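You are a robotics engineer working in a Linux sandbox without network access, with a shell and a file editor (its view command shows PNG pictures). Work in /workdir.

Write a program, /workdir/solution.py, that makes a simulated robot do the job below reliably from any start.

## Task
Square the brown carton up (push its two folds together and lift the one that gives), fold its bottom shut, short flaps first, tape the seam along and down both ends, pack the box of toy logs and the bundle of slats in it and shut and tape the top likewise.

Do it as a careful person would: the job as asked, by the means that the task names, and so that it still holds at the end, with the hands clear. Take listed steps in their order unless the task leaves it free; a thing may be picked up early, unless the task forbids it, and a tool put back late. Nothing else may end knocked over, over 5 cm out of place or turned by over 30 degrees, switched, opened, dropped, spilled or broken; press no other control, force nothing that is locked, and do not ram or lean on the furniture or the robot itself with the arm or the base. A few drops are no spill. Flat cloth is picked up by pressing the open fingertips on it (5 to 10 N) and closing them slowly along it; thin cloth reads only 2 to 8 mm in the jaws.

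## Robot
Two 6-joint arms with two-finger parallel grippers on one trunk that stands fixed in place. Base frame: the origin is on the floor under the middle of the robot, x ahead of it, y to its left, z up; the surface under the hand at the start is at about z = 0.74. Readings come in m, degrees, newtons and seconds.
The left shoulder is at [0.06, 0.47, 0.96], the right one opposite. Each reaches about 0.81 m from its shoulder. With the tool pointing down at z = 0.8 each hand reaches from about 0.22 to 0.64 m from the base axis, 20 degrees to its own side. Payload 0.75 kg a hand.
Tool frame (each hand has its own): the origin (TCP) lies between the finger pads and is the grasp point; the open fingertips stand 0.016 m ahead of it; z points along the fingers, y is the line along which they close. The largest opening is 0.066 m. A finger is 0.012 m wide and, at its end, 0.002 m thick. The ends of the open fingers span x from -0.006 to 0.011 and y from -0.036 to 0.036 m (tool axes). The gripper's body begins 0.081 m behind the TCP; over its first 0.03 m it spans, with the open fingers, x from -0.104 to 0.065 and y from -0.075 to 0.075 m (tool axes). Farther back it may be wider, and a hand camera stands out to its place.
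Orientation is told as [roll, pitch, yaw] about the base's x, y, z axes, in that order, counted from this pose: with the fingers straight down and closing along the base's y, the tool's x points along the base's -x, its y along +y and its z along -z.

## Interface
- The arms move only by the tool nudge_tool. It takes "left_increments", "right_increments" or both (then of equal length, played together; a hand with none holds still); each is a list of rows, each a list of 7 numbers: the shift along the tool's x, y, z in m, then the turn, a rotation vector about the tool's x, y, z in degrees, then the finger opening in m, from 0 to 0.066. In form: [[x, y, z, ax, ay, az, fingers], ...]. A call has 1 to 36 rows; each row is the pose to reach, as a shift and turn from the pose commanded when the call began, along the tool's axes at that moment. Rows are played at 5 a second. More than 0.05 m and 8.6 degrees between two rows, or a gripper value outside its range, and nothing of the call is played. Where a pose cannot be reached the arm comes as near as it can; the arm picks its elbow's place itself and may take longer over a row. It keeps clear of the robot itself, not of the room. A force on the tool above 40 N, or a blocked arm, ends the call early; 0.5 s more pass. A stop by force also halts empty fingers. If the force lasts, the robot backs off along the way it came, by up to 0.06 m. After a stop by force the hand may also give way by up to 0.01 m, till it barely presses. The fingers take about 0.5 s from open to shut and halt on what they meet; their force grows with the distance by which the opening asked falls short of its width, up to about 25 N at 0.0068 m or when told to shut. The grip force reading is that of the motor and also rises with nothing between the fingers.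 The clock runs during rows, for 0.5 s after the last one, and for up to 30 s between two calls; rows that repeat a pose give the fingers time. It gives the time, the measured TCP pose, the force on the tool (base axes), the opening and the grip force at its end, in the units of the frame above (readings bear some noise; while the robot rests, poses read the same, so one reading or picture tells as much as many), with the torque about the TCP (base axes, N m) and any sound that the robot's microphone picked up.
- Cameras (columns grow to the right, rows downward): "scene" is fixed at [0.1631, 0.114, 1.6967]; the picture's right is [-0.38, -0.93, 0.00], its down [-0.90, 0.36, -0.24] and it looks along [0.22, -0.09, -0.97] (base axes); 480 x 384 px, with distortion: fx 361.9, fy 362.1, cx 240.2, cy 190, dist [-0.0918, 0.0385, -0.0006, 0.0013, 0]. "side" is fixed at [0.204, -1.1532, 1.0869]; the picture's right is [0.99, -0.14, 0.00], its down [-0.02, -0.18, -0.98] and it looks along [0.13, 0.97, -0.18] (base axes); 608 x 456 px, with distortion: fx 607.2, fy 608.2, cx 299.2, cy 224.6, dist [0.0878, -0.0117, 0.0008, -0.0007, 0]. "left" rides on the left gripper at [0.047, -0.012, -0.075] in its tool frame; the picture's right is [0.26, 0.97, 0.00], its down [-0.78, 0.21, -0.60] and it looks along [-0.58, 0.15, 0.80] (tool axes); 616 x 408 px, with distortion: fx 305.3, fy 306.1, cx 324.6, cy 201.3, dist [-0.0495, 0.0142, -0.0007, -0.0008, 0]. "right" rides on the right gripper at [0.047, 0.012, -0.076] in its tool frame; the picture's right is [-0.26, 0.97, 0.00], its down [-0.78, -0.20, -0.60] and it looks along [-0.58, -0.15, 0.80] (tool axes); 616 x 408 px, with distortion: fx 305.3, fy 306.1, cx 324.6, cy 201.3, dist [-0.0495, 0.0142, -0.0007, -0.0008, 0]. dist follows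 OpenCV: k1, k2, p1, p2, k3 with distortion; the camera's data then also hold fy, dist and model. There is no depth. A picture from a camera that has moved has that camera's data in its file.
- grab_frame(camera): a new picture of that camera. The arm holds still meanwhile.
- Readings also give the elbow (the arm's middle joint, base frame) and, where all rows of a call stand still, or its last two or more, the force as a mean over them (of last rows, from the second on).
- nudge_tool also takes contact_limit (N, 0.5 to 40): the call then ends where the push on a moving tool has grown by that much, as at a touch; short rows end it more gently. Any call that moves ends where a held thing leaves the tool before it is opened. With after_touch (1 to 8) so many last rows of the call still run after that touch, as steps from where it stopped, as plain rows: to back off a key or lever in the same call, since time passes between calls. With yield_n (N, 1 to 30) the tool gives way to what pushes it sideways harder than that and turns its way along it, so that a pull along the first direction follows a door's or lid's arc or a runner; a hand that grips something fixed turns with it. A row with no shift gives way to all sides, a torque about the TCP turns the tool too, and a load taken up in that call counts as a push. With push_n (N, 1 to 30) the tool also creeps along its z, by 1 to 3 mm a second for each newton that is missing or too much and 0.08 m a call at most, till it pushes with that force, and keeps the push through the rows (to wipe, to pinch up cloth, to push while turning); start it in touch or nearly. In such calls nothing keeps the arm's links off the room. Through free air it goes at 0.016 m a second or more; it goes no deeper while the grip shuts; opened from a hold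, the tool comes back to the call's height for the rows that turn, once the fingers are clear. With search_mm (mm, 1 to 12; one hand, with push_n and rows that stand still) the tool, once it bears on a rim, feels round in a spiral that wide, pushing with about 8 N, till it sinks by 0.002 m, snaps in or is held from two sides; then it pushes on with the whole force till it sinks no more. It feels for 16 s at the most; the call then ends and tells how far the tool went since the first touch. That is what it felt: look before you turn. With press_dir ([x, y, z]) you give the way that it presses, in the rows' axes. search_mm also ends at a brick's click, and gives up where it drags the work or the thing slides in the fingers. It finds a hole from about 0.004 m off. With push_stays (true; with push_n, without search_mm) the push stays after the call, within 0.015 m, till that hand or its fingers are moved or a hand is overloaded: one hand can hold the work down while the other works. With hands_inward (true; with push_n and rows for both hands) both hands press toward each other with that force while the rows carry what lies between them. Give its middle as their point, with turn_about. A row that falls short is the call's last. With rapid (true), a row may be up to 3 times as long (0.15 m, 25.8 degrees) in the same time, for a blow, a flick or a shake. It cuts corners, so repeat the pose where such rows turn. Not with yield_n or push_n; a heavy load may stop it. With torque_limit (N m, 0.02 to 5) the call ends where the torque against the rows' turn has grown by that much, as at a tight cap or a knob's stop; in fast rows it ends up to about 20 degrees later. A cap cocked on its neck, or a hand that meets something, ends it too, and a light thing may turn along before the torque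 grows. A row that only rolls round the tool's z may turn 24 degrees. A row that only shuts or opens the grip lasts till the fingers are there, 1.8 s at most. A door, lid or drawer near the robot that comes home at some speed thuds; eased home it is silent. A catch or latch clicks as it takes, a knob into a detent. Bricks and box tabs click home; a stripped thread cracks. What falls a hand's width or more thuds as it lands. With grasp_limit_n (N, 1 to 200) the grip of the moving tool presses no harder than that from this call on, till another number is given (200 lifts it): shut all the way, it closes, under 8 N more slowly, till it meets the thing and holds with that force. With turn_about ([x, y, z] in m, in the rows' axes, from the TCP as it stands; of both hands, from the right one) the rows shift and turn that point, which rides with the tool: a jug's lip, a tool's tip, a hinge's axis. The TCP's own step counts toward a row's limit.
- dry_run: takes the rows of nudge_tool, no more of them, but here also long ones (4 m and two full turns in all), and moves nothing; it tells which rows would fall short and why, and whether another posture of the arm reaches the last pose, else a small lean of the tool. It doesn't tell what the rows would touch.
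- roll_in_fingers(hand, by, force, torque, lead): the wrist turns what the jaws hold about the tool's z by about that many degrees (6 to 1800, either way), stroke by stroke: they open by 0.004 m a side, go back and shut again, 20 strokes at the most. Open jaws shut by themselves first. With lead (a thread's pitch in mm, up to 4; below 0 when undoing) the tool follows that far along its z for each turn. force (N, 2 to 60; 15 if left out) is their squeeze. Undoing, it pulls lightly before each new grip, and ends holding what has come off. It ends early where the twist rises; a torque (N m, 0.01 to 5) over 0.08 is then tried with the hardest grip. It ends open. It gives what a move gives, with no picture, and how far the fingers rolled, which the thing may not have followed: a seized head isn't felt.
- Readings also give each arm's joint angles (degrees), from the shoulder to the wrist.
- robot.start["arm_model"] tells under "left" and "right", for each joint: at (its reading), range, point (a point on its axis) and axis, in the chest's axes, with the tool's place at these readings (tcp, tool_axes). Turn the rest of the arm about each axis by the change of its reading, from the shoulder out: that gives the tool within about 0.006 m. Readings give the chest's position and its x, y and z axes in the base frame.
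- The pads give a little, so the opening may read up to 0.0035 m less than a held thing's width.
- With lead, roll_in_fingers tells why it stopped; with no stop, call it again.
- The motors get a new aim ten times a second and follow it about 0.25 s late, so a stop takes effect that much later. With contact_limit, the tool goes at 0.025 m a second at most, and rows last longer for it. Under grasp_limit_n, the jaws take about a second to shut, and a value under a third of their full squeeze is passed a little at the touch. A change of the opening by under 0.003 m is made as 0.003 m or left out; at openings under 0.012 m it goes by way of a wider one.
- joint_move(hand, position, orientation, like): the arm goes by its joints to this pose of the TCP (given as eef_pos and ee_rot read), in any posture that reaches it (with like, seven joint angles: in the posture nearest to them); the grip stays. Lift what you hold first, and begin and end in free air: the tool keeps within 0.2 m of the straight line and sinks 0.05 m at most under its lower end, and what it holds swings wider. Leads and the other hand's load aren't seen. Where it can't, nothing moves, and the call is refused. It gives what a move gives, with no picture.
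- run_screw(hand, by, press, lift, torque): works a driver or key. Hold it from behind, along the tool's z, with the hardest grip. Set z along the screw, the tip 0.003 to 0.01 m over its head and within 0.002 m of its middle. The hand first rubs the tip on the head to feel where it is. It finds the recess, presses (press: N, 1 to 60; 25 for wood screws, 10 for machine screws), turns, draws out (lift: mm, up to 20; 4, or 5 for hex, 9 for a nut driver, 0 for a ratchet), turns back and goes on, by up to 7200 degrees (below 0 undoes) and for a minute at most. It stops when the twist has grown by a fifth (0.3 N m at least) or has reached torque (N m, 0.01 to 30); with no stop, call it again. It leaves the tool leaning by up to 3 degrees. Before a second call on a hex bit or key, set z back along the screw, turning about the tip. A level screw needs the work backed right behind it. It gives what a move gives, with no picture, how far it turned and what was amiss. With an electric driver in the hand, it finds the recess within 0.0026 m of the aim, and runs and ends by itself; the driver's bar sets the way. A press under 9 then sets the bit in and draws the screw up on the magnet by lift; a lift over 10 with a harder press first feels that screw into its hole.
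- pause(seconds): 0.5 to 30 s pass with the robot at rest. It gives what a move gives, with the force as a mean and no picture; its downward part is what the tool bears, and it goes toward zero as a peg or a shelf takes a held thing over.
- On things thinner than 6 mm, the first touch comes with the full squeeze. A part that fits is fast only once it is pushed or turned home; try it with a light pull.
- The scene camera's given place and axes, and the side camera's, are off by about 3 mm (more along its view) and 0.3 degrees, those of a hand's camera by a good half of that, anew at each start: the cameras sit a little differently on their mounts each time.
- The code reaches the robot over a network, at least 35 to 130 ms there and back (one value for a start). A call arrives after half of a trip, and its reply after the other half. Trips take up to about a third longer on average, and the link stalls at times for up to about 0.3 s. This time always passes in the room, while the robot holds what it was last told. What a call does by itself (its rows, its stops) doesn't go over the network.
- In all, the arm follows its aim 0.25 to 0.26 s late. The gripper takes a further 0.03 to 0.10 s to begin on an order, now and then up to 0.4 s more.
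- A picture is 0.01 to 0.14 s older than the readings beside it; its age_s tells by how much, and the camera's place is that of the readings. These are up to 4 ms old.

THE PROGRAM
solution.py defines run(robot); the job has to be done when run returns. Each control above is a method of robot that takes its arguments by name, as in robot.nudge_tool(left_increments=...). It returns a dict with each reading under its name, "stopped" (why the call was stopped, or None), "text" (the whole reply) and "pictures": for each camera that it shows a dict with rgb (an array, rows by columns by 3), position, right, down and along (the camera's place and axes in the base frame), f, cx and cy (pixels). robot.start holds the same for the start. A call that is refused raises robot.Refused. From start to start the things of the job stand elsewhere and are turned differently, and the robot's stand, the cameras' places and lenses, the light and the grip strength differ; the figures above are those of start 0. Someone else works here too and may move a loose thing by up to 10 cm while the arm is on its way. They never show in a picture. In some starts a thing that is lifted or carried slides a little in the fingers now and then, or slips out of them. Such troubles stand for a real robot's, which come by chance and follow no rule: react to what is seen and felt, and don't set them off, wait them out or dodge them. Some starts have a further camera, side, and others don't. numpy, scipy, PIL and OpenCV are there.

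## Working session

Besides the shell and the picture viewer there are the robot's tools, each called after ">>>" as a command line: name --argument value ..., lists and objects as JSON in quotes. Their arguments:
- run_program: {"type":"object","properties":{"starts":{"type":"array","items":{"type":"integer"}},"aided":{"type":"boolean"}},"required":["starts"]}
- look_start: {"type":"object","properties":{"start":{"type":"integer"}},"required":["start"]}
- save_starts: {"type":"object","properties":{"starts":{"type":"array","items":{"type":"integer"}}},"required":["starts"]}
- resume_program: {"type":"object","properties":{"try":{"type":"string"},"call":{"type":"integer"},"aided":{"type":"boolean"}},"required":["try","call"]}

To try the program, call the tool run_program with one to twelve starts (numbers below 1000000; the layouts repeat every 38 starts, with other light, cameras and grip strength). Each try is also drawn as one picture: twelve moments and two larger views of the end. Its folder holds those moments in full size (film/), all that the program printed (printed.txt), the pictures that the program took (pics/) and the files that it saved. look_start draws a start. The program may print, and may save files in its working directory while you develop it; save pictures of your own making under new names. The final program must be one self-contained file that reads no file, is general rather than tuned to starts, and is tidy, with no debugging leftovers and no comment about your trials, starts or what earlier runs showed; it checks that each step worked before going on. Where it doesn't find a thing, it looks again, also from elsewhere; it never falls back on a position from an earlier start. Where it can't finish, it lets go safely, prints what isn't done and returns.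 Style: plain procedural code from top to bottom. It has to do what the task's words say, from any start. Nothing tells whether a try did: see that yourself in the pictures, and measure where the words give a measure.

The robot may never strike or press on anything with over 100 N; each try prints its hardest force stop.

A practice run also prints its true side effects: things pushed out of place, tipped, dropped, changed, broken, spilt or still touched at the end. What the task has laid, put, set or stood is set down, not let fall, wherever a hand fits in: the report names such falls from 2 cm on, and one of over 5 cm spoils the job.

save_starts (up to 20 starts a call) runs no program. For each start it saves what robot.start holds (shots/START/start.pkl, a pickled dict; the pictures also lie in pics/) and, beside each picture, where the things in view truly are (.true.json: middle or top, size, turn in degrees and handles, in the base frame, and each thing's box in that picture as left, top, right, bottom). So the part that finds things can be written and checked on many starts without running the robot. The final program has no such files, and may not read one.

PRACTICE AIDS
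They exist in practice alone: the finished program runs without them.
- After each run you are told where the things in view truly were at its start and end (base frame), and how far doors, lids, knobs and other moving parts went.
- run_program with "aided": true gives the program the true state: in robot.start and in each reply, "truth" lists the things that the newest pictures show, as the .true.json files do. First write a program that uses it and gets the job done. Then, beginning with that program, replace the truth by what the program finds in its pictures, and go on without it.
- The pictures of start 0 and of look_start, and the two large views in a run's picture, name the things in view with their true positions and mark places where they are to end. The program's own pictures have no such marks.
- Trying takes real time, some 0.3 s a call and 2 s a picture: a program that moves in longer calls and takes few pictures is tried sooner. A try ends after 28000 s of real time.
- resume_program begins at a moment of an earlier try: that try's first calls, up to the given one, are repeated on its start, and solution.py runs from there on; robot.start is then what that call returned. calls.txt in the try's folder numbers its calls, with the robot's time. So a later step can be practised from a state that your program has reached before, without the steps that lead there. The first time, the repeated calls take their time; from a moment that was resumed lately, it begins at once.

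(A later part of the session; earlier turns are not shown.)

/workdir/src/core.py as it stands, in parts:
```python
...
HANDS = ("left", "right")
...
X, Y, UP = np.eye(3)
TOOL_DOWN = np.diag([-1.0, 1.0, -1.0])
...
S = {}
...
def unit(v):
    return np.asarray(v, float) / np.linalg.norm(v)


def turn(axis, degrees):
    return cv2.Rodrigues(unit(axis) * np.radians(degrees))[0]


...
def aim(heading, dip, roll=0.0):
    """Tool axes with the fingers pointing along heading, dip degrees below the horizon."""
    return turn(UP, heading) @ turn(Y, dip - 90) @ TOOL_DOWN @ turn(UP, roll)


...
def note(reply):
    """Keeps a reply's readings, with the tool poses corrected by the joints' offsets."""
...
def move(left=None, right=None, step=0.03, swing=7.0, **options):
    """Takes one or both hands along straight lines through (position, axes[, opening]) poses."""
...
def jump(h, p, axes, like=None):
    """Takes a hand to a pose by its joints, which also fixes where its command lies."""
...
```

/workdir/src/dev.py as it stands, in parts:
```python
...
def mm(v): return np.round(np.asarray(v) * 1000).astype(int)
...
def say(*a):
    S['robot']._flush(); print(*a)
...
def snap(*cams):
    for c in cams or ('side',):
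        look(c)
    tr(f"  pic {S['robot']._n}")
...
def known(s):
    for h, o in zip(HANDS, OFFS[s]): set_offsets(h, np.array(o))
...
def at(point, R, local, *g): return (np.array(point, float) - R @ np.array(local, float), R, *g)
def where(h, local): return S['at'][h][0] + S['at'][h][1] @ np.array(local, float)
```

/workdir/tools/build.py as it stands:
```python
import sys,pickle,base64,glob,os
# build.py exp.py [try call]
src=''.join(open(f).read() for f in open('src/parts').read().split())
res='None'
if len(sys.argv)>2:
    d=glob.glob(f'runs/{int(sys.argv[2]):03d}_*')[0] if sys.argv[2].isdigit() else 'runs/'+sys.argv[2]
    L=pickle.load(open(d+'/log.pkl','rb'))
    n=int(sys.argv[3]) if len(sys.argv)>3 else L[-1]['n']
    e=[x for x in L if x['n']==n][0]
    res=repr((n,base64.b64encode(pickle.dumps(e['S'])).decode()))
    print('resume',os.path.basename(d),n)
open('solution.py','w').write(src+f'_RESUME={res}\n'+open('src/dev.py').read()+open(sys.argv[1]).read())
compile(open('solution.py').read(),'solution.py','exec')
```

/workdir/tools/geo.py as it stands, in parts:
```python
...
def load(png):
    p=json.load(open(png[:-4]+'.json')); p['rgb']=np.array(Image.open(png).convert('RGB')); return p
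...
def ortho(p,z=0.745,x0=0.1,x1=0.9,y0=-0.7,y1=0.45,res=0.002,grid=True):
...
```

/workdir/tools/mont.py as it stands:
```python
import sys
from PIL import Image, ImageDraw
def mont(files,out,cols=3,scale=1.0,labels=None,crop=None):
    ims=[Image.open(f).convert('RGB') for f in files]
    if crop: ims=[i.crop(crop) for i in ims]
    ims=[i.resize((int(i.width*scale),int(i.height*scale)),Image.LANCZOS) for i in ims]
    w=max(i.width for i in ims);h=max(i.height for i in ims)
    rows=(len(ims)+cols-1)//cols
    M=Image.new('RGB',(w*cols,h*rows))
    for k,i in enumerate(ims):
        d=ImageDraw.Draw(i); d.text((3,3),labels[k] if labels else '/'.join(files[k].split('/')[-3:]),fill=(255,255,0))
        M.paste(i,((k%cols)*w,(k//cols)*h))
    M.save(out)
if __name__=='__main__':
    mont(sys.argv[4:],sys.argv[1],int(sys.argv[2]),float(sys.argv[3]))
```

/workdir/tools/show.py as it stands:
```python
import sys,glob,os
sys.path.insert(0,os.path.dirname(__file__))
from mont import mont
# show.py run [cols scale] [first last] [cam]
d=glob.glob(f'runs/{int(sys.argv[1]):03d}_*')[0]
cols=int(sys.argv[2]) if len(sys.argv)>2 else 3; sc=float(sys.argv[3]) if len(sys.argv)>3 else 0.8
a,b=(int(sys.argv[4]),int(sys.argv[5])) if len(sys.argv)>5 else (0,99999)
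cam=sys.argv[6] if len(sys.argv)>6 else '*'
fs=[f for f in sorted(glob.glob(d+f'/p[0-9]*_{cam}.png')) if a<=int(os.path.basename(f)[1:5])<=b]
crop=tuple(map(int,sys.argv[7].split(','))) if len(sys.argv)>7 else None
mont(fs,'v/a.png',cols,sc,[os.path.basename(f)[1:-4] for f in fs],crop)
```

>>> run_program --starts '[2]' --aided true

```text
start 2: the program ran to its end; ended at 18 s after 24 calls; force stops 0; side effects: order carton is still touched; order carton back is still touched; picture: runs/011_start2/film.png
truly, at the start (base frame, m): brown carton middle [0.437, -0.01, 0.742], turned -90.0 degrees; box of toy logs middle [0.446, 0.238, 0.761], turned 2.0 degrees; brown carton inside top [0.397, -0.01, 0.813], turned -90.0 degrees; bundle of slats middle [0.542, 0.18, 0.755], turned 0.0 degrees; brown carton front bottom flap middle [0.356, -0.01, 0.742], turned to 0.0 degrees (shut 90.0, open 0.0); brown carton left bottom flap middle [0.36, 0.025, 0.748], turned to 0.0 degrees (shut 90.0, open 0.0); brown carton back bottom flap middle [0.356, -0.15, 0.751], turned to 0.0 degrees (shut 90.0, open 0.0); brown carton left wall middle [0.437, 0.025, 0.748], turned to 2.0 degrees (shut 90.0, open 0.0); brown carton back wall middle [0.437, -0.15, 0.751], turned to 178.0 degrees (shut 90.0, open 0.0); brown carton left top flap middle [0.514, 0.025, 0.748], turned to 0.0 degrees (shut 90.0, open 0.0); brown carton front top flap middle [0.518, -0.01, 0.742], turned to 0.0 degrees (shut 90.0, open 0.0); brown carton back top flap middle [0.518, -0.15, 0.751], turned to 0.0 degrees (shut 90.0, open 0.0); red tape gun middle [0.456, -0.364, 0.769], turned 0.0 degrees; carton leaflet middle [0.741, -0.08, 0.873], turned -90.0 degrees
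truly, at the end (base frame, m): brown carton middle [0.44, -0.003, 0.742], turned -89.0 degrees; box of toy logs middle [0.446, 0.238, 0.761], turned 2.0 degrees; brown carton inside top [0.4, -0.004, 0.814], turned -89.0 degrees; bundle of slats middle [0.542, 0.18, 0.755], turned 0.0 degrees; brown carton left wall middle [0.439, 0.033, 0.756], turned to 8.6 degrees (shut 90.0, open 0.0); brown carton back wall middle [0.443, -0.141, 0.767], turned to 171.4 degrees (shut 90.0, open 0.0); brown carton left top flap middle [0.517, 0.035, 0.756], turned to 0.0 degrees (shut 90.0, open 0.0); brown carton left bottom flap middle [0.362, 0.031, 0.756], turned to 0.0 degrees (shut 90.0, open 0.0); brown carton back top flap middle [0.525, -0.139, 0.767], turned to 0.0 degrees (shut 90.0, open 0.0); brown carton front top flap middle [0.521, -0.001, 0.742], turned to 0.1 degrees (shut 90.0, open 0.0); brown carton back bottom flap middle [0.362, -0.143, 0.767], turned to 0.0 degrees (shut 90.0, open 0.0); brown carton front bottom flap middle [0.359, -0.005, 0.742], turned to 0.0 degrees (shut 90.0, open 0.0); red tape gun middle [0.456, -0.364, 0.769], turned 0.0 degrees; carton leaflet middle [0.741, -0.08, 0.873], turned -90.0 degrees
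truly, parts that move: brown carton front bottom flap turns from 90 (shut) to 0 (open) degrees: 0 at the start, 0 to 0 on the way, 0 at the end; brown carton left bottom flap turns from 90 (shut) to 0 (open) degrees: 0 at the start, 0 to 0 on the way, 0 at the end; brown carton back bottom flap turns from 90 (shut) to 0 (open) degrees: 0 at the start, 0 to 0 on the way, 0 at the end; brown carton left wall turns from 90 (shut) to 0 (open) degrees: 2 at the start, 2 to 8.6 on the way, 8.6 at the end; brown carton back wall turns from 90 (shut) to 0 (open) degrees: 178 at the start, 171.4 to 178 on the way, 171.4 at the end; brown carton left top flap turns from 90 (shut) to 0 (open) degrees: 0 at the start, 0 to 0 on the way, 0 at the end; brown carton front top flap turns from 90 (shut) to 0 (open) degrees: 0 at the start, 0 to 0.1 on the way, 0.1 at the end; brown carton back top flap turns from 90 (shut) to 0 (open) degrees: 0 at the start, 0 to 0 on the way, 0 at the end
```

```bash
cd /workdir; cat runs/011*/log.txt | sed 's/Bb=.*Bw/Bw/; s/| pe gun.*//'
```

```text
#1 t1 | l [437 87 927] e[-3 1 8] a0.5 F[-8 8 -1] w66.1
#2 t3 | r [441 -242 906] e[1 1 -7] a1.0 F[10 5 -1] w66.1
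#3 t5 | l [439 86 790] e[-1 0 1] a0.3 F[2 -2 4] w66.1 | r [440 -244 784] e[0 -1 1] a0.1 F[3 1 3] w66.1
    [437 110 761] [ 437 -274  761]
#4 t6 | l [439 86 777] e[-1 0 0] a0.3 F[1 0 3] w66.1 | r [440 -244 770] e[0 0 0] a0.2 F[0 0 5] w66.1
    [436 110 748] [ 437 -273  748]
#5 t6 | l [439 87 772] e[-1 1 -1] a0.3 F[-3 1 3] w66.1 | r [439 -243 767] e[-1 0 0] a0.2 F[1 1 3] w66.1
    [436 111 743] [ 436 -273  744]
#6 t7 | l [438 87 769] e[-2 1 0] a0.4 F[-7 6 6] w66.1 | r [439 -244 763] e[-1 -1 0] a0.2 F[2 2 4] w66.1
    [435 111 740] [ 436 -273  740]
#7 t8 | l [439 87 769] e[-1 1 4] a0.4 F[-9 10 14] w66.1 | r [440 -244 762] e[0 -1 3] a0.2 F[-4 -2 12] w66.1
    [436 111 740] [ 437 -274  739]
#8 t10 | l [443 77 769] e[3 3 3] a0.3 F[-9 11 8] w66.1 | r [437 -245 769] e[-3 -2 -3] a0.7 F[1 0 -5] w66.1
    [440 101 740] [ 434 -275  747]
#9 t11 | r [440 -226 772] e[0 -1 0] a0.3 F[-9 -5 2] w66.1
    [440 100 740] [ 437 -256  750]
  pic 10 Bw=178 Lw=2 | carton [0.437, -0.007, 0.742] y-90.0 t0 
#11 t12 | r [440 -223 771] e[0 -5 -1] a0.4 F[-9 -9 3] w66.1
    [440  99 740] [ 437 -253  749]
  pic 12 Bw=178 Lw=2 | carton [0.437, -0.005, 0.742] y-90.0 t0 
#13 t13 | r [443 -222 771] e[3 -11 -1] a0.9 F[-12 -14  6] w66.1
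    [440 100 740] [ 440 -252  749]
  pic 14 Bw=178 Lw=2 | carton [0.438, -0.004, 0.742] y-89.0 t0 
#15 t14 | r [446 -221 771] e[6 -17 -1] a1.4 F[-11 -20  9] w66.1
    [441 101 740] [ 442 -251  749]
  pic 16 Bw=178 Lw=2 | carton [0.439, -0.003, 0.742] y-89.0 t0 
  pic 18 Bw=178 Lw=2 | carton [0.439, -0.003, 0.742] y-89.0 t0 
#19 t16 | l [445 77 769] e[5 11 3] a1.1 F[-17 25 15] w66.1 | r [444 -221 776] e[4 -17 -7] a1.6 F[3 -14 -5] w66.1
    [441 101 740] [ 441 -251  754]
  pic 20 Bw=176 Lw=4 | carton [0.438, -0.003, 0.742] y-89.0 t0 
#21 t17 | l [445 77 768] e[5 11 3] a1.1 F[-17 23 15] w66.1 | r [445 -220 780] e[5 -23 -8] a2.1 F[-1 -18 -6] w66.1
    [441 101 740] [ 441 -251  758]
  pic 22 Bw=174.3 Lw=5.7 | carton [0.439, -0.003, 0.742] y-89.0 t0 
#23 t18 | l [445 77 768] e[5 11 3] a1.1 F[-15 24 16] w66.1 | r [449 -219 787] e[9 -28 -6] a2.6 F[-4 -24 -3] w66.1
    [441 101 740] [ 445 -249  765]
  pic 24 Bw=171.4 Lw=8.6 | carton [0.44, -0.003, 0.742] y-89.0 t0 
```

```bash
cd /workdir; cat > exp/e8.py <<'E'
def experiment():
    c=np.array([0.44,-0.003,0.74])
    RL=turn(X,-25)@TOOL_DOWN; RR=turn(X,12)@TOOL_DOWN
    TL=(0.003,0.034,0.016); TR=(0.003,-0.034,0.016)
    W=lambda: say('   ',mm(where('left',TL)),mm(where('right',TR)))
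    hinge=c-Y*0.105+UP*0.004
    def arc(a,inn,dn=0.004): return at(hinge+0.14*np.array([0,-np.cos(np.radians(a)),np.sin(np.radians(a))])+Y*inn-UP*dn,RR,TR)
    for a,inn in ((14,0.018),(20,0.012),(30,0.006),(45,0.002),(60,0),(75,-0.004),(90,-0.004)):
        move(right=arc(a,inn,0.002+0.015*a/90),left=at(c+Y*0.1-UP*0.002,RL,TL),step=0.005); W(); snap('side')
    move(right=(S['cmd']['right'][0]-Y*0.06,None),step=0.005); W(); snap('side')
    note(S['robot'].pause(seconds=5)); snap('side')
E
python3 tools/build.py exp/e8.py 11 24
```

```text
resume 011_start2 24
```

>>> resume_program --try "011_start2" --call 24 --aided true

```text
start 2: the program ran to its end; ended at 43 s after 18 calls; force stops 1, the hardest at 40 N; side effects: order carton left is still touched; picture: runs/012_start2/film.png
truly, at the start (base frame, m): brown carton middle [0.437, -0.01, 0.742], turned -90.0 degrees; box of toy logs middle [0.446, 0.238, 0.761], turned 2.0 degrees; brown carton inside top [0.397, -0.01, 0.813], turned -90.0 degrees; bundle of slats middle [0.542, 0.18, 0.755], turned 0.0 degrees; brown carton front bottom flap middle [0.356, -0.01, 0.742], turned to 0.0 degrees (shut 90.0, open 0.0); brown carton left bottom flap middle [0.36, 0.025, 0.748], turned to 0.0 degrees (shut 90.0, open 0.0); brown carton back bottom flap middle [0.356, -0.15, 0.751], turned to 0.0 degrees (shut 90.0, open 0.0); brown carton left wall middle [0.437, 0.025, 0.748], turned to 2.0 degrees (shut 90.0, open 0.0); brown carton back wall middle [0.437, -0.15, 0.751], turned to 178.0 degrees (shut 90.0, open 0.0); brown carton left top flap middle [0.514, 0.025, 0.748], turned to 0.0 degrees (shut 90.0, open 0.0); brown carton front top flap middle [0.518, -0.01, 0.742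], turned to 0.0 degrees (shut 90.0, open 0.0); brown carton back top flap middle [0.518, -0.15, 0.751], turned to 0.0 degrees (shut 90.0, open 0.0); red tape gun middle [0.456, -0.364, 0.769], turned 0.0 degrees; carton leaflet middle [0.741, -0.08, 0.873], turned -90.0 degrees
truly, at the end (base frame, m): brown carton middle [0.454, -0.013, 0.744], turned -83.0 degrees; box of toy logs middle [0.446, 0.238, 0.761], turned 2.0 degrees; brown carton inside top [0.414, -0.02, 0.816], turned -83.0 degrees; bundle of slats middle [0.542, 0.18, 0.755], turned 0.0 degrees; brown carton left wall middle [0.449, 0.022, 0.752], turned to 2.4 degrees (shut 90.0, open 0.0); brown carton left top flap middle [0.526, 0.031, 0.752], turned to 0.0 degrees (shut 90.0, open 0.0); brown carton left bottom flap middle [0.373, 0.013, 0.752], turned to 0.0 degrees (shut 90.0, open 0.0); brown carton front top flap middle [0.534, -0.004, 0.744], turned to 0.0 degrees (shut 90.0, open 0.0); brown carton front bottom flap middle [0.373, -0.023, 0.744], turned to -0.0 degrees (shut 90.0, open 0.0); brown carton back wall middle [0.47, -0.152, 0.751], turned to 177.6 degrees (shut 90.0, open 0.0); brown carton back bottom flap middle [0.389, -0.162, 0.751], turned to 0.1 degrees (shut 90.0, open 0.0); brown carton back top flap middle [0.551, -0.143, 0.751], turned to 0.1 degrees (shut 90.0, open 0.0); red tape gun middle [0.456, -0.364, 0.769], turned 0.0 degrees; carton leaflet middle [0.741, -0.08, 0.873], turned -90.0 degrees
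truly, parts that move: brown carton front bottom flap turns from 90 (shut) to 0 (open) degrees: 0 at the start, -0.1 to 0 on the way, -0 at the end; brown carton left bottom flap turns from 90 (shut) to 0 (open) degrees: 0 at the start, 0 to 0 on the way, 0 at the end; brown carton back bottom flap turns from 90 (shut) to 0 (open) degrees: 0 at the start, 0 to 0.1 on the way, 0.1 at the end; brown carton left wall turns from 90 (shut) to 0 (open) degrees: 2 at the start, 2 to 15.3 on the way, 2.4 at the end; brown carton back wall turns from 90 (shut) to 0 (open) degrees: 178 at the start, 164.7 to 178 on the way, 177.6 at the end; brown carton left top flap turns from 90 (shut) to 0 (open) degrees: 0 at the start, 0 to 0 on the way, 0 at the end; brown carton front top flap turns from 90 (shut) to 0 (open) degrees: 0 at the start, 0 to 0.1 on the way, 0 at the end; brown carton back top flap turns from 90 (shut) to 0 (open) degrees: 0 at the start, 0 to 0.1 on the way, 0.1 at the end
```

```bash
cd /workdir; cat runs/012*/log.txt | sed 's/| pe gun.*//'; python3 tools/show.py 12 5 1.0 0 999 side 130,60,430,380
```

```text
#25 t19 | l [446 80 769] e[3 7 2] a0.6 F[6 1 0] w66.1 | r [450 -216 790] e[7 -20 -6] a1.7 F[8 -9 -4] w66.1
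    [443 104 740] [ 446 -246  768]
  pic 26 Bb=0 Fb=0 Lb=0 Bt=0 Ft=0.1 Lt=0 Bw=170 Lw=10 | carton [0.441, 0.0, 0.742] y-89.0 t0 
#27 t20 | l [447 81 769] e[4 8 2] a0.7 F[7 0 0] w66.1 | r [448 -214 805] e[5 -16 -4] a1.6 F[1 -10 -5] w66.1
    [443 105 740] [ 445 -244  783]
  pic 28 Bb=0 Fb=0 Lb=0 Rb=-0 Bt=0 Ft=0.1 Lt=0 Bw=168.8 Lw=11.2 | carton [0.441, 0.001, 0.745] y-89.0 t2 
#29 t22 | l [447 82 769] e[4 9 2] a0.6 F[6 3 -2] w66.1 | r [447 -209 825] e[4 -15 -5] a1.5 F[-2 -12 -6] w66.1
    [444 106 740] [ 443 -239  803]
  pic 30 Bb=0 Fb=0 Lb=0 Rb=-0 Bt=0 Ft=0.1 Lt=0 Bw=164.8 Lw=15.2 | carton [0.441, 0.002, 0.749] y-89.0 t4 
#31 t24 | l [449 85 769] e[6 12 2] a1.2 F[4 6 2] w66.1 | r [453 -201 852] e[10 -26 -4] a2.4 F[-2 -20 -2] w66.1
    [446 109 740] [ 450 -231  831]
  pic 32 Bb=0 Fb=0 Lb=0 Bt=0 Ft=0.1 Lt=0 Bw=172.7 Lw=7.3 | carton [0.444, 0.007, 0.763] y-89.0 t11 
#33 t26 | l [452 89 769] e[9 16 2] a1.9 F[6 11 1] w66.1 | r [466 -191 872] e[23 -42 -4] a3.7 F[-9 -33  3] w66.1
    [448 113 740] [ 462 -221  851]
  pic 34 Bb=0 Fb=0 Lb=0 Bt=0 Ft=0.1 Lt=0 Bw=178 Lw=2 | carton [0.449, 0.014, 0.772] y-87.0 t17 
#35 t28 | l [456 93 770] e[0 0 0] a0.1 F[0 0 -1] w66.1 | r [481 -185 881] e[0 0 -1] a0.1 F[7 4 0] w66.1 stopped in row 7 (right hand): the force on the tool passed its limit at 40 N (the readings are from after the stop); the commanded pose is now the measured one
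    [452 117 742] [ 476 -216  860]
  pic 36 Bb=0.1 Fb=-0.1 Lb=0 Bt=0.1 Ft=0 Lt=0 Bw=177.6 Lw=2.4 | carton [0.456, 0.011, 0.745] y-85.0 t2 
#37 t34 | l [448 69 778] e[5 -4 11] a1.4 F[-6 6 2] w66.1 | r [444 -79 903] e[1 3 14] a1.5 F[-11 -10 -2] w66.1
    [445  93 749] [ 441 -109  880]
  pic 38 Bb=0.1 Fb=-0 Lb=0 Bt=0.1 Ft=0 Lt=0 Bw=177.6 Lw=2.4 | carton [0.453, -0.012, 0.744] y-83.0 t1 
#39 t37 | r [445 -140 901] e[2 2 12] a1.4 F[12 8 -1] w66.1
    [446  92 749] [ 443 -169  878]
  pic 40 Bb=0.1 Fb=-0 Lb=0 Bt=0.1 Ft=0 Lt=0 Bw=177.6 Lw=2.4 | carton [0.453, -0.012, 0.744] y-83.0 t1 
#41 t42 | l [448 68 778] e[5 -5 11] a1.6 F[-4 3 2] w66.1 | r [445 -140 902] e[2 2 12] a1.4 F[8 6 -1] w66.1
  pic 42 Bb=0.1 Fb=-0 Lb=0 Bt=0.1 Ft=0 Lt=0 Bw=177.6 Lw=2.4 | carton [0.454, -0.013, 0.744] y-83.0 t1 
```

View /workdir/v/a.png

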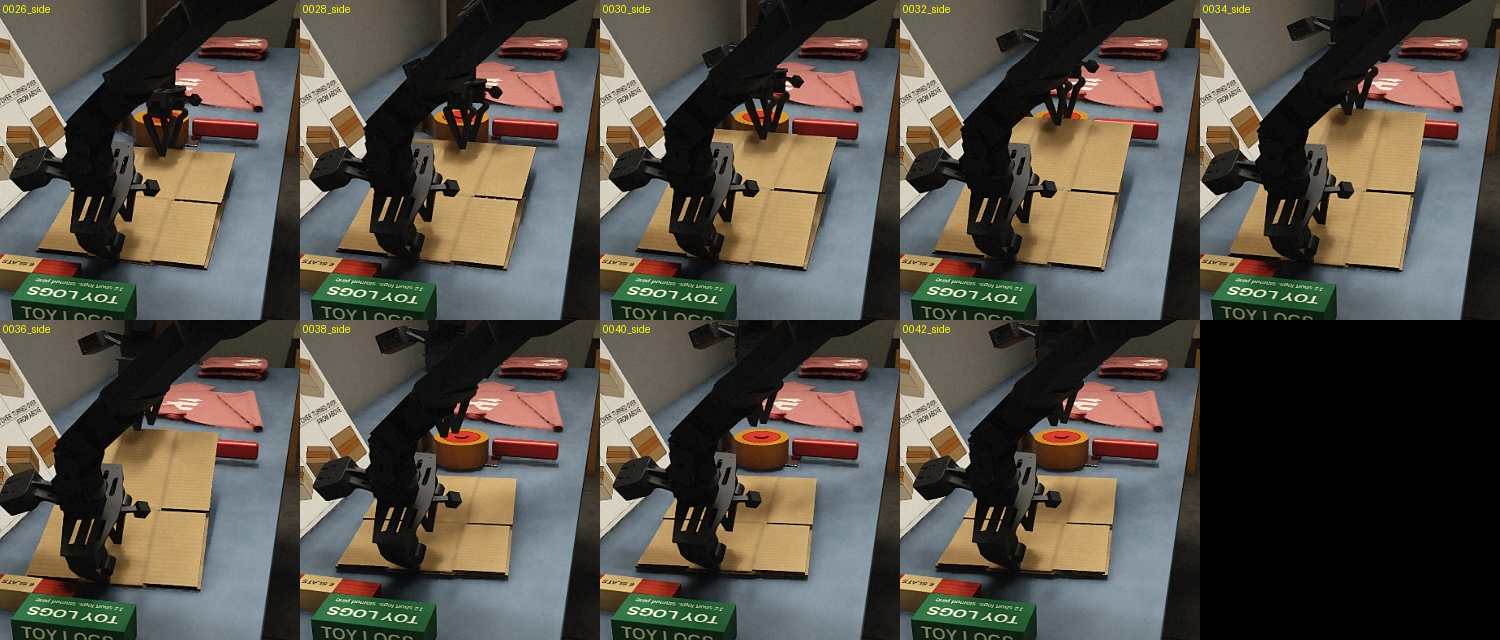

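```bash
cd /workdir; cat > exp/e9.py <<'E'
T=(-0.001,0,0.016)
W=lambda: say('   ',mm(where('left',T)),mm(where('right',T)))
c=np.array([0.437,-0.01,0.74])
def sq(a,push):
    shift=np.interp(a,[2,20,90],[0,0.0,0.07]); dl=np.interp(a,[10,30,60,90],[72,62,48,41]); dr=np.interp(a,[20,90],[75,55])
    l=c+Y*(0.105-shift+0.004*np.sin(np.radians(a))-push/2)+UP*0.012*np.cos(np.radians(dl))
    rad=np.interp(a,[20,60,90],[0.14,0.135,0.125])
    r=c+Y*(-0.105-shift+push/2-0.004*np.sin(np.radians(a)))+UP*0.004+rad*np.array([0,-np.cos(np.radians(a)),np.sin(np.radians(a))])
    return dict(left=at(l,aim(-90,dl),T,0.055),right=at(r,aim(90,dr),T,0.055))
def up(g,z): return {h:(v[0]+UP*z,*v[1:]) for h,v in g.items()}
def experiment():
    known(2)
    g=sq(2,-0.03)
    for h in HANDS: jump(h,*up(g,0.15)[h][:2])
    move(**up(g,0.02)); move(**g,step=0.005); W()
    for a,p in ((2,0),(2,0.02),(2,0.03),(6,0.03),(12,0.03),(20,0.025),(30,0.015),(45,0.008),(60,0.004),(75,0),(90,0)):
        r=move(**sq(a,p),step=0.005); W(); snap('side')
        if r['stopped']: return
    move(right=(S['cmd']['right'][0]-Y*0.05-UP*0.01,None),step=0.005); W(); snap('side')
    move(right=(S['cmd']['right'][0]-Y*0.05-UP*0.02,None),step=0.005); W(); snap('side')
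    note(S['robot'].pause(seconds=5)); snap('side')
E
python3 tools/build.py exp/e9.py
```

```text
(no output)
```

>>> run_program --starts '[2]' --aided true

```text
start 2: the program ran to its end; ended at 34 s after 32 calls; force stops 0; side effects: order carton is still touched; order carton back is still touched; order carton left is still touched; picture: runs/013_start2/film.png
truly, at the start (base frame, m): brown carton middle [0.437, -0.01, 0.742], turned -90.0 degrees; box of toy logs middle [0.446, 0.238, 0.761], turned 2.0 degrees; brown carton inside top [0.397, -0.01, 0.813], turned -90.0 degrees; bundle of slats middle [0.542, 0.18, 0.755], turned 0.0 degrees; brown carton front bottom flap middle [0.356, -0.01, 0.742], turned to 0.0 degrees (shut 90.0, open 0.0); brown carton left bottom flap middle [0.36, 0.025, 0.748], turned to 0.0 degrees (shut 90.0, open 0.0); brown carton back bottom flap middle [0.356, -0.15, 0.751], turned to 0.0 degrees (shut 90.0, open 0.0); brown carton left wall middle [0.437, 0.025, 0.748], turned to 2.0 degrees (shut 90.0, open 0.0); brown carton back wall middle [0.437, -0.15, 0.751], turned to 178.0 degrees (shut 90.0, open 0.0); brown carton left top flap middle [0.514, 0.025, 0.748], turned to 0.0 degrees (shut 90.0, open 0.0); brown carton front top flap middle [0.518, -0.01, 0.742], turned to 0.0 degrees (shut 90.0, open 0.0); brown carton back top flap middle [0.518, -0.15, 0.751], turned to 0.0 degrees (shut 90.0, open 0.0); red tape gun middle [0.456, -0.364, 0.769], turned 0.0 degrees; carton leaflet middle [0.741, -0.08, 0.873], turned -90.0 degrees
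truly, at the end (base frame, m): brown carton middle [0.438, -0.076, 0.745], turned -90.0 degrees; box of toy logs middle [0.446, 0.238, 0.761], turned 2.0 degrees; brown carton inside top [0.398, -0.078, 0.816], turned -90.0 degrees; bundle of slats middle [0.542, 0.18, 0.755], turned 0.0 degrees; brown carton left wall middle [0.437, -0.022, 0.798], turned to 44.0 degrees (shut 90.0, open 0.0); brown carton right wall middle [0.438, -0.234, 0.79], turned to 44.0 degrees (shut 90.0, open 0.0); brown carton left top flap middle [0.515, -0.021, 0.798], turned to 0.0 degrees (shut 90.0, open 0.0); brown carton left bottom flap middle [0.36, -0.022, 0.798], turned to 0.0 degrees (shut 90.0, open 0.0); red tape gun middle [0.456, -0.364, 0.769], turned 0.0 degrees; brown carton right bottom flap middle [0.361, -0.234, 0.789], turned to -0.0 degrees (shut 90.0, open 0.0); brown carton back wall middle [0.438, -0.179, 0.843], turned to 136.0 degrees (shut 90.0, open 0.0); brown carton right top flap middle [0.515, -0.234, 0.789], turned to -0.0 degrees (shut 90.0, open 0.0); brown carton back bottom flap middle [0.357, -0.18, 0.843], turned to 0.0 degrees (shut 90.0, open 0.0); brown carton back top flap middle [0.519, -0.179, 0.843], turned to 0.0 degrees (shut 90.0, open 0.0); brown carton front top flap middle [0.519, -0.076, 0.745], turned to 0.0 degrees (shut 90.0, open 0.0); brown carton front bottom flap middle [0.356, -0.076, 0.745], turned to 0.3 degrees (shut 90.0, open 0.0)
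truly, parts that move: brown carton front bottom flap turns from 90 (shut) to 0 (open) degrees: 0 at the start, 0 to 0.3 on the way, 0.3 at the end; brown carton left bottom flap turns from 90 (shut) to 0 (open) degrees: 0 at the start, 0 to 0 on the way, 0 at the end; brown carton back bottom flap turns from 90 (shut) to 0 (open) degrees: 0 at the start, 0 to 0 on the way, 0 at the end; brown carton left wall turns from 90 (shut) to 0 (open) degrees: 2 at the start, 2 to 87.3 on the way, 44 at the end; brown carton back wall turns from 90 (shut) to 0 (open) degrees: 178 at the start, 92.8 to 178 on the way, 136 at the end; brown carton left top flap turns from 90 (shut) to 0 (open) degrees: 0 at the start, 0 to 0 on the way, 0 at the end; brown carton front top flap turns from 90 (shut) to 0 (open) degrees: 0 at the start, 0 to 0 on the way, 0 at the end; brown carton back top flap turns from 90 (shut) to 0 (open) degrees: 0 at the start, 0 to 0 on the way, 0 at the end
```

```bash
cd /workdir; cat runs/013*/log.txt | sed 's/Bb=.*Bw/Bw/; s/| pe gun.*//'; python3 tools/show.py 13 5 0.9 0 999 side 130,40,430,380
```

```text
#1 t2 | l [434 116 917] e[-3 0 8] a0.4 F[-8 7 -1] w66.1
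#2 t4 | r [438 -274 908] e[1 1 -6] a0.9 F[10 4 -1] w66.1
#3 t6 | l [436 115 780] e[-1 -1 1] a0.3 F[2 -2 4] w55.1 | r [437 -274 784] e[0 1 0] a0.3 F[3 1 3] w55.1
#4 t8 | l [437 116 759] e[0 0 0] a0.1 F[0 1 2] w55.1 | r [438 -275 764] e[1 0 0] a0.3 F[0 -1 2] w55.1
    [437 110 744] [ 438 -270  748]
#5 t9 | l [437 103 758] e[0 2 -1] a0.2 F[-9 9 3] w55.3 | r [437 -262 763] e[0 -2 -1] a0.3 F[-9 -6 3] w55.1
    [437  97 743] [ 437 -257  748]
  pic 6 Bw=178 Lw=2 | carton [0.437, -0.008, 0.742] y-90.0 t0 
#7 t10 | l [441 101 758] e[4 10 -1] a1.1 F[-11 19  7] w55.4 | r [440 -263 762] e[3 -12 -2] a1.0 F[-10 -15  4] w55.3
    [441  96 743] [ 440 -258  747]
  pic 8 Bw=178 Lw=2 | carton [0.44, -0.009, 0.742] y-90.0 t0 
#9 t11 | l [443 101 758] e[6 15 -1] a1.4 F[-14 23 10] w55.4 | r [441 -262 762] e[4 -17 -2] a1.3 F[-10 -19  5] w55.3
    [443  96 743] [ 441 -258  747]
  pic 10 Bw=178 Lw=2 | carton [0.441, -0.009, 0.742] y-90.0 t0 
#11 t12 | l [443 101 758] e[6 15 -1] a1.5 F[-5 16 10] w55.4 | r [441 -263 769] e[4 -18 -5] a1.3 F[0 -14 -6] w55.1
    [443  95 743] [ 441 -258  753]
  pic 12 Bw=175.6 Lw=4.4 | carton [0.442, -0.009, 0.742] y-90.0 t0 
#13 t13 | l [443 101 758] e[6 14 -1] a1.4 F[6 7 3] w55.4 | r [441 -261 783] e[4 -18 -5] a1.4 F[-2 -15 -5] w55.1
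    [443  95 743] [ 441 -256  768]
  pic 14 Bw=169.6 Lw=10.4 | carton [0.442, -0.009, 0.742] y-90.0 t0 
#15 t14 | l [443 103 758] e[6 12 -1] a1.0 F[8 4 1] w55.4 | r [442 -255 804] e[5 -15 -3] a1.3 F[-1 -13 -4] w55.1
    [443  96 744] [ 442 -250  789]
  pic 16 Bw=160.6 Lw=19.4 | carton [0.443, -0.009, 0.742] y-90.0 t0 
#17 t16 | l [443 97 759] e[6 9 0] a0.8 F[7 2 -3] w55.3 | r [440 -253 827] e[3 -8 -2] a0.7 F[10 -3 -2] w55.1
    [443  88 745] [ 440 -248  812]
  pic 18 Bw=149.6 Lw=30.4 | carton [0.442, -0.017, 0.743] y-90.0 t1 
#19 t18 | l [442 85 758] e[5 7 -1] a0.7 F[2 5 6] w55.3 | r [438 -248 854] e[1 -5 -2] a0.5 F[8 -1 -1] w55.1
    [442  76 746] [ 438 -241  839]
  pic 20 Bw=135.3 Lw=44.7 Rw=44.7 | carton [0.442, -0.03, 0.743] y-90.0 t1 
#21 t20 | l [441 74 758] e[4 6 -1] a0.5 F[2 3 3] w55.1 | r [438 -236 875] e[1 -4 0] a0.3 F[1 -2 -5] w55.1
    [441  62 747] [ 438 -228  861]
  pic 22 Bw=121 Lw=59 Rw=59 | carton [0.441, -0.043, 0.744] y-90.0 t1 
#23 t21 | l [443 64 758] e[6 8 -1] a0.5 F[-9 15 8] w55.3 | r [440 -219 889] e[3 -3 6] a0.6 F[-2 -4 3] w55.3
    [443  52 747] [ 440 -210  875]
  pic 24 Bw=107.6 Lw=72.4 Rw=72.4 | carton [0.443, -0.054, 0.745] y-90.0 t2 
#25 t23 | l [445 52 757] e[8 11 -2] a0.7 F[-6 17 9] w55.1 | r [442 -199 896] e[5 0 15] a1.9 F[-3 -5 15] w55.1
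    [446  40 747] [ 442 -189  884]
  pic 26 Bw=92.8 Lw=87.3 Rw=87.3 | carton [0.446, -0.066, 0.745] y-90.0 t2 
#27 t25 | r [441 -251 881] e[4 -2 10] a1.4 F[8 -1 3] w55.1
    [444  37 747] [ 442 -241  869]
  pic 28 Bw=114.6 Lw=65.4 Rw=65.4 | carton [0.444, -0.068, 0.745] y-90.0 t2 
#29 t28 | r [437 -299 852] e[0 0 1] a0.3 F[2 1 3] w55.1
    [437  29 748] [ 437 -289  840]
  pic 30 Bw=136 Lw=44 Rw=44 | carton [0.438, -0.075, 0.744] y-90.0 t1 
#31 t34 | l [437 41 758] e[0 -1 -1] a0.4 F[-5 5 2] w55.1 | r [436 -300 851] e[-1 -1 -1] a0.4 F[1 0 3] w55.1
  pic 32 Bw=136 Lw=44 Rw=44 | carton [0.438, -0.076, 0.745] y-90.0 t2 
```

View /workdir/v/a.png

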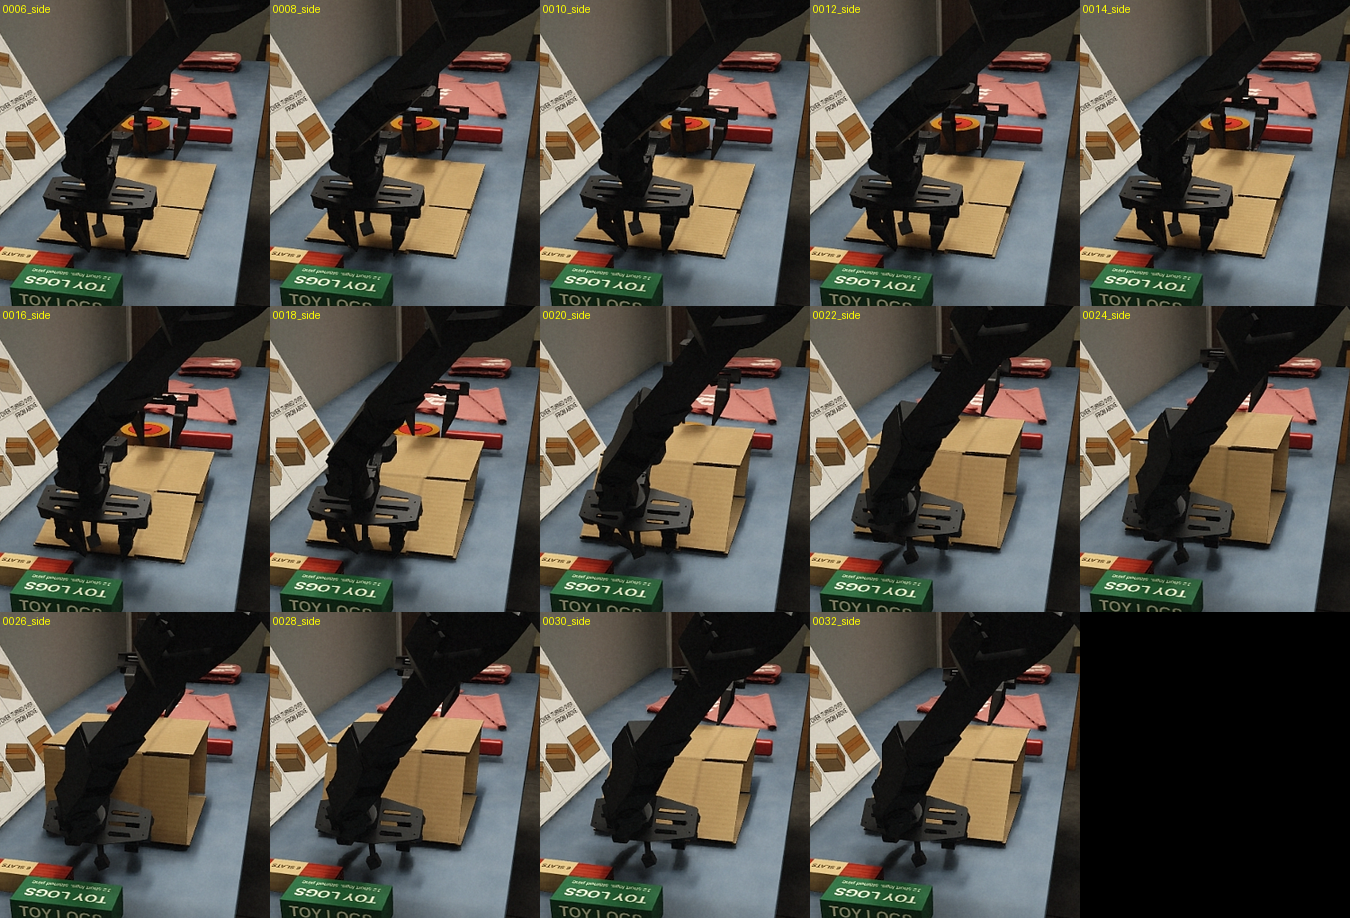

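```bash
cd /workdir; python3 - <<'E'
s=open('exp/e9.py').read()
s=s[:s.index('def experiment')]+'''
def free(a0):
    for a in np.arange(a0-15,0,-15):
        g=sq(a,-0.004); d=np.interp(a,[2,20,90],[0,0.0,0.07])-0.07
        p=g['right'][0]+Y*d
        if p[2]<0.815: break
        move(right=(p,None),step=0.01); W(); snap('side')
def experiment():
    note(S['robot'].pause(seconds=20)); snap('side')
    free(90)
    move(right=(S['cmd']['right'][0]-Y*0.03+UP*0.03,None),step=0.005); W(); snap('side')
    move(left=(S['cmd']['left'][0]+Y*0.02+UP*0.02,None),step=0.005); snap('side')
    note(S['robot'].pause(seconds=10)); snap('side')
'''
open('exp/e10.py','w').write(s)
E
python3 tools/build.py exp/e10.py 13 26
```

```text
resume 013_start2 26
```

>>> resume_program --try "013_start2" --call 26 --aided true

```text
start 2: the program ran to its end; ended at 64 s after 16 calls; force stops 0; side effects: none; picture: runs/014_start2/film.png
truly, at the start (base frame, m): brown carton middle [0.437, -0.01, 0.742], turned -90.0 degrees; box of toy logs middle [0.446, 0.238, 0.761], turned 2.0 degrees; brown carton inside top [0.397, -0.01, 0.813], turned -90.0 degrees; bundle of slats middle [0.542, 0.18, 0.755], turned 0.0 degrees; brown carton front bottom flap middle [0.356, -0.01, 0.742], turned to 0.0 degrees (shut 90.0, open 0.0); brown carton left bottom flap middle [0.36, 0.025, 0.748], turned to 0.0 degrees (shut 90.0, open 0.0); brown carton back bottom flap middle [0.356, -0.15, 0.751], turned to 0.0 degrees (shut 90.0, open 0.0); brown carton left wall middle [0.437, 0.025, 0.748], turned to 2.0 degrees (shut 90.0, open 0.0); brown carton back wall middle [0.437, -0.15, 0.751], turned to 178.0 degrees (shut 90.0, open 0.0); brown carton left top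 flap middle [0.514, 0.025, 0.748], turned to 0.0 degrees (shut 90.0, open 0.0); brown carton front top flap middle [0.518, -0.01, 0.742], turned to 0.0 degrees (shut 90.0, open 0.0); brown carton back top flap middle [0.518, -0.15, 0.751], turned to 0.0 degrees (shut 90.0, open 0.0); red tape gun middle [0.456, -0.364, 0.769], turned 0.0 degrees; carton leaflet middle [0.741, -0.08, 0.873], turned -90.0 degrees
truly, at the end (base frame, m): brown carton middle [0.438, -0.077, 0.742], turned -90.0 degrees; box of toy logs middle [0.446, 0.238, 0.761], turned 2.0 degrees; brown carton inside top [0.399, -0.077, 0.813], turned -90.0 degrees; bundle of slats middle [0.542, 0.18, 0.755], turned 0.0 degrees; brown carton left wall middle [0.438, -0.029, 0.784], turned to 34.0 degrees (shut 90.0, open 0.0); red tape gun middle [0.456, -0.364, 0.769], turned 0.0 degrees; brown carton left bottom flap middle [0.36, -0.03, 0.784], turned to 0.0 degrees (shut 90.0, open 0.0); brown carton left top flap middle [0.515, -0.029, 0.784], turned to 0.0 degrees (shut 90.0, open 0.0); brown carton right wall middle [0.439, -0.241, 0.781], turned to 34.0 degrees (shut 90.0, open 0.0); brown carton right top flap middle [0.517, -0.241, 0.781], turned to -0.0 degrees (shut 90.0, open 0.0); brown carton right bottom flap middle [0.362, -0.242, 0.781], turned to -0.0 degrees (shut 90.0, open 0.0); brown carton back wall middle [0.439, -0.193, 0.824], turned to 146.0 degrees (shut 90.0, open 0.0); brown carton front bottom flap middle [0.357, -0.078, 0.742], turned to 1.1 degrees (shut 90.0, open 0.0); brown carton front top flap middle [0.52, -0.077, 0.742], turned to 0.0 degrees (shut 90.0, open 0.0); brown carton back top flap middle [0.52, -0.193, 0.824], turned to 0.0 degrees (shut 90.0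, open 0.0); brown carton back bottom flap middle [0.358, -0.194, 0.824], turned to 0.0 degrees (shut 90.0, open 0.0)
truly, parts that move: brown carton front bottom flap turns from 90 (shut) to 0 (open) degrees: 0 at the start, 0 to 1.1 on the way, 1.1 at the end; brown carton left bottom flap turns from 90 (shut) to 0 (open) degrees: 0 at the start, 0 to 0 on the way, 0 at the end; brown carton back bottom flap turns from 90 (shut) to 0 (open) degrees: 0 at the start, 0 to 0 on the way, 0 at the end; brown carton left wall turns from 90 (shut) to 0 (open) degrees: 2 at the start, 2 to 90.9 on the way, 34 at the end; brown carton back wall turns from 90 (shut) to 0 (open) degrees: 178 at the start, 89.1 to 178 on the way, 146 at the end; brown carton left top flap turns from 90 (shut) to 0 (open) degrees: 0 at the start, 0 to 0 on the way, 0 at the end; brown carton front top flap turns from 90 (shut) to 0 (open) degrees: 0 at the start, 0 to 0 on the way, 0 at the end; brown carton back top flap turns from 90 (shut) to 0 (open) degrees: 0 at the start, 0 to 0 on the way, 0 at the end
```

```bash
cd /workdir; cat runs/014*/log.txt | sed 's/Bb=.*Bw/Bw/; s/| pe gun.*//'
```

```text
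#27 t43 | l [444 47 757] e[7 5 -1] a0.4 F[-2 8 4] w55.1 | r [442 -195 897] e[5 4 15] a2.2 F[-2 -2 15] w55.3
  pic 28 Bw=89.1 Lw=90.9 Rw=90.9 | carton [0.445, -0.071, 0.745] y-89.0 t2 
#29 t45 | r [440 -234 890] e[3 -1 7] a0.9 F[8 0 3] w55.1
    [443  33 748] [ 440 -224  877]
  pic 30 Bw=105.3 Lw=74.7 Rw=74.7 | carton [0.444, -0.072, 0.746] y-89.0 t2 
#31 t46 | r [438 -266 879] e[1 0 4] a0.6 F[7 1 -2] w55.1
    [438  28 748] [ 438 -255  867]
  pic 32 Bw=117.4 Lw=62.6 Rw=62.6 | carton [0.438, -0.077, 0.745] y-90.0 t2 
#33 t48 | r [438 -294 856] e[1 0 1] a0.2 F[2 0 4] w55.1
    [438  28 748] [ 438 -284  843]
  pic 34 Bw=132.2 Lw=47.8 Rw=47.8 | carton [0.438, -0.077, 0.745] y-90.0 t2 
#35 t49 | r [438 -315 829] e[1 0 1] a0.2 F[2 0 3] w55.1
    [438  27 748] [ 438 -305  817]
  pic 36 Bw=146 Lw=34 | carton [0.438, -0.077, 0.745] y-90.0 t2 
#37 t52 | r [437 -346 858] e[0 -1 0] a0.3 F[-2 1 -5] w55.1
    [438  27 748] [ 437 -336  846]
  pic 38 Bw=146.1 Lw=33.9 | carton [0.438, -0.077, 0.744] y-90.0 t1 
#39 t54 | l [437 61 778] e[0 -1 -1] a0.2 F[8 -6 -6] w55.1
  pic 40 Bw=146 Lw=34 | carton [0.438, -0.077, 0.742] y-90.0 t0 
#41 t64 | l [436 62 780] e[-1 1 1] a0.2 F[4 -3 -4] w55.1 | r [440 -346 862] e[3 -1 4] a0.4 F[1 0 -4] w55.1
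  pic 42 Bw=146 Lw=34 | carton [0.438, -0.077, 0.742] y-90.0 t0 
```

```bash
cd /workdir; cat >> src/dev.py <<'E'
CAM={'left':(np.array([0.047,-0.012,-0.075]),unit([-0.58,0.15,0.80])),'right':(np.array([0.047,0.012,-0.076]),unit([-0.58,-0.15,0.80]))}
def view(h,target,R,dist,*g):
    o,a=CAM[h]; return (np.array(target)-R@(o+a*dist),R,*g)
E
cat > exp/e11.py <<'E'
def experiment():
    known(2)
    jump('right',np.array([0.42,-0.36,0.98]),aim(0,80))
    for t,R,d in (([0.47,-0.365,0.77],aim(0,120),0.27),([0.57,-0.365,0.78],aim(0,110),0.19),([0.58,-0.365,0.77],aim(60,70),0.2),([0.38,-0.375,0.77],aim(0,125),0.2)):
        move(right=view('right',t,R,d),step=0.04); snap('right')
    jump('left',np.array([0.45,0.1,0.98]),aim(-60,60))
    for t,R,d in (([0.56,-0.36,0.77],aim(-60,60),0.3),):
        move(left=view('left',t,R,d),right=(np.array([0.3,-0.5,1.0]),aim(0,90)),step=0.04); snap('left')
E
python3 tools/build.py exp/e11.py
cat >> tools/geo.py <<'E'
def truecam(d,n,cam):
    import glob
    if str(d).isdigit(): d=glob.glob(f'runs/{int(d):03d}_*')[0]
    p=load(f'{d}/p{n:04d}_{cam}.png')
    if cam in ('left','right'):
        S=[x for x in pickle.load(open(d+'/log.pkl','rb')) if x['n']==n][0]['S']
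        (p0,r0),(p1,r1)=S['read'][cam],S['at'][cam]; M=r1@r0.T
        p['position']=p1+M@(np.array(p['position'])-p0)
        for k in ('right','down','along'): p[k]=M@np.array(p[k])
    return p
def gridview(p,z,x0,x1,y0,y1,res,step=0.02):
    im=ortho(p,z,x0,x1,y0,y1,res,False); im=(255*(im/255.)**0.65).astype(np.uint8)
    for x in np.arange(np.ceil(x0/step)*step,x1,step):
        for y in np.arange(np.ceil(y0/step)*step,y1,step):
            cv2.circle(im,(int(round((y1-y)/res)),int(round((x1-x)/res))),1,(0,255,255),-1)
        cv2.putText(im,'%d'%round(x*1000),(0,int((x1-x)/res)+4),0,0.4,(255,255,0))
    for y in np.arange(np.ceil(y0/step)*step,y1,step): cv2.putText(im,'%d'%round(y*1000),(int((y1-y)/res)-14,10),0,0.35,(255,255,0))
    return im
E
```

```text
(no output)
```

>>> run_program --starts '[2]' --aided true

```text
start 2: the program ran to its end; ended at 13 s after 10 calls; force stops 0; side effects: none; picture: runs/015_start2/film.png
truly, at the start (base frame, m): brown carton middle [0.437, -0.01, 0.742], turned -90.0 degrees; box of toy logs middle [0.446, 0.238, 0.761], turned 2.0 degrees; brown carton inside top [0.397, -0.01, 0.813], turned -90.0 degrees; bundle of slats middle [0.542, 0.18, 0.755], turned 0.0 degrees; brown carton front bottom flap middle [0.356, -0.01, 0.742], turned to 0.0 degrees (shut 90.0, open 0.0); brown carton left bottom flap middle [0.36, 0.025, 0.748], turned to 0.0 degrees (shut 90.0, open 0.0); brown carton back bottom flap middle [0.356, -0.15, 0.751], turned to 0.0 degrees (shut 90.0, open 0.0); brown carton left wall middle [0.437, 0.025, 0.748], turned to 2.0 degrees (shut 90.0, open 0.0); brown carton back wall middle [0.437, -0.15, 0.751], turned to 178.0 degrees (shut 90.0, open 0.0); brown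 carton left top flap middle [0.514, 0.025, 0.748], turned to 0.0 degrees (shut 90.0, open 0.0); brown carton front top flap middle [0.518, -0.01, 0.742], turned to 0.0 degrees (shut 90.0, open 0.0); brown carton back top flap middle [0.518, -0.15, 0.751], turned to 0.0 degrees (shut 90.0, open 0.0); red tape gun middle [0.456, -0.364, 0.769], turned 0.0 degrees; carton leaflet middle [0.741, -0.08, 0.873], turned -90.0 degrees
truly, at the end (base frame, m): brown carton middle [0.437, -0.01, 0.742], turned -90.0 degrees; box of toy logs middle [0.446, 0.238, 0.761], turned 2.0 degrees; brown carton inside top [0.397, -0.01, 0.813], turned -90.0 degrees; bundle of slats middle [0.542, 0.18, 0.755], turned 0.0 degrees; red tape gun middle [0.456, -0.364, 0.769], turned 0.0 degrees; brown carton right bottom flap middle [0.36, -0.185, 0.744], turned to -0.0 degrees (shut 90.0, open 0.0); brown carton back bottom flap middle [0.356, -0.15, 0.751], turned to 0.0 degrees (shut 90.0, open 0.0); brown carton back wall middle [0.437, -0.15, 0.751], turned to 178.0 degrees (shut 90.0, open 0.0); brown carton left wall middle [0.437, 0.025, 0.748], turned to 2.0 degrees (shut 90.0, open 0.0); brown carton right top flap middle [0.515, -0.185, 0.744], turned to -0.0 degrees (shut 90.0, open 0.0); brown carton left top flap middle [0.514, 0.025, 0.748], turned to 0.0 degrees (shut 90.0, open 0.0); brown carton left bottom flap middle [0.36, 0.025, 0.748], turned to 0.0 degrees (shut 90.0, open 0.0); brown carton back top flap middle [0.518, -0.15, 0.751], turned to 0.0 degrees (shut 90.0, open 0.0); brown carton front top flap middle [0.518, -0.01, 0.742], turned to 0.0 degrees (shut 90.0, open 0.0); brown carton front bottom flap middle [0.356, -0.01, 0.742], turned to 0.0 degrees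 (shut 90.0, open 0.0); carton leaflet middle [0.741, -0.08, 0.873], turned -90.0 degrees
truly, parts that move: brown carton front bottom flap turns from 90 (shut) to 0 (open) degrees: 0 at the start, 0 to 0 on the way, 0 at the end; brown carton left bottom flap turns from 90 (shut) to 0 (open) degrees: 0 at the start, 0 to 0 on the way, 0 at the end; brown carton back bottom flap turns from 90 (shut) to 0 (open) degrees: 0 at the start, 0 to 0 on the way, 0 at the end; brown carton left wall turns from 90 (shut) to 0 (open) degrees: 2 at the start, 2 to 2 on the way, 2 at the end; brown carton back wall turns from 90 (shut) to 0 (open) degrees: 178 at the start, 178 to 178 on the way, 178 at the end; brown carton left top flap turns from 90 (shut) to 0 (open) degrees: 0 at the start, 0 to 0 on the way, 0 at the end; brown carton front top flap turns from 90 (shut) to 0 (open) degrees: 0 at the start, 0 to 0 on the way, 0 at the end; brown carton back top flap turns from 90 (shut) to 0 (open) degrees: 0 at the start, 0 to 0 on the way, 0 at the end
```

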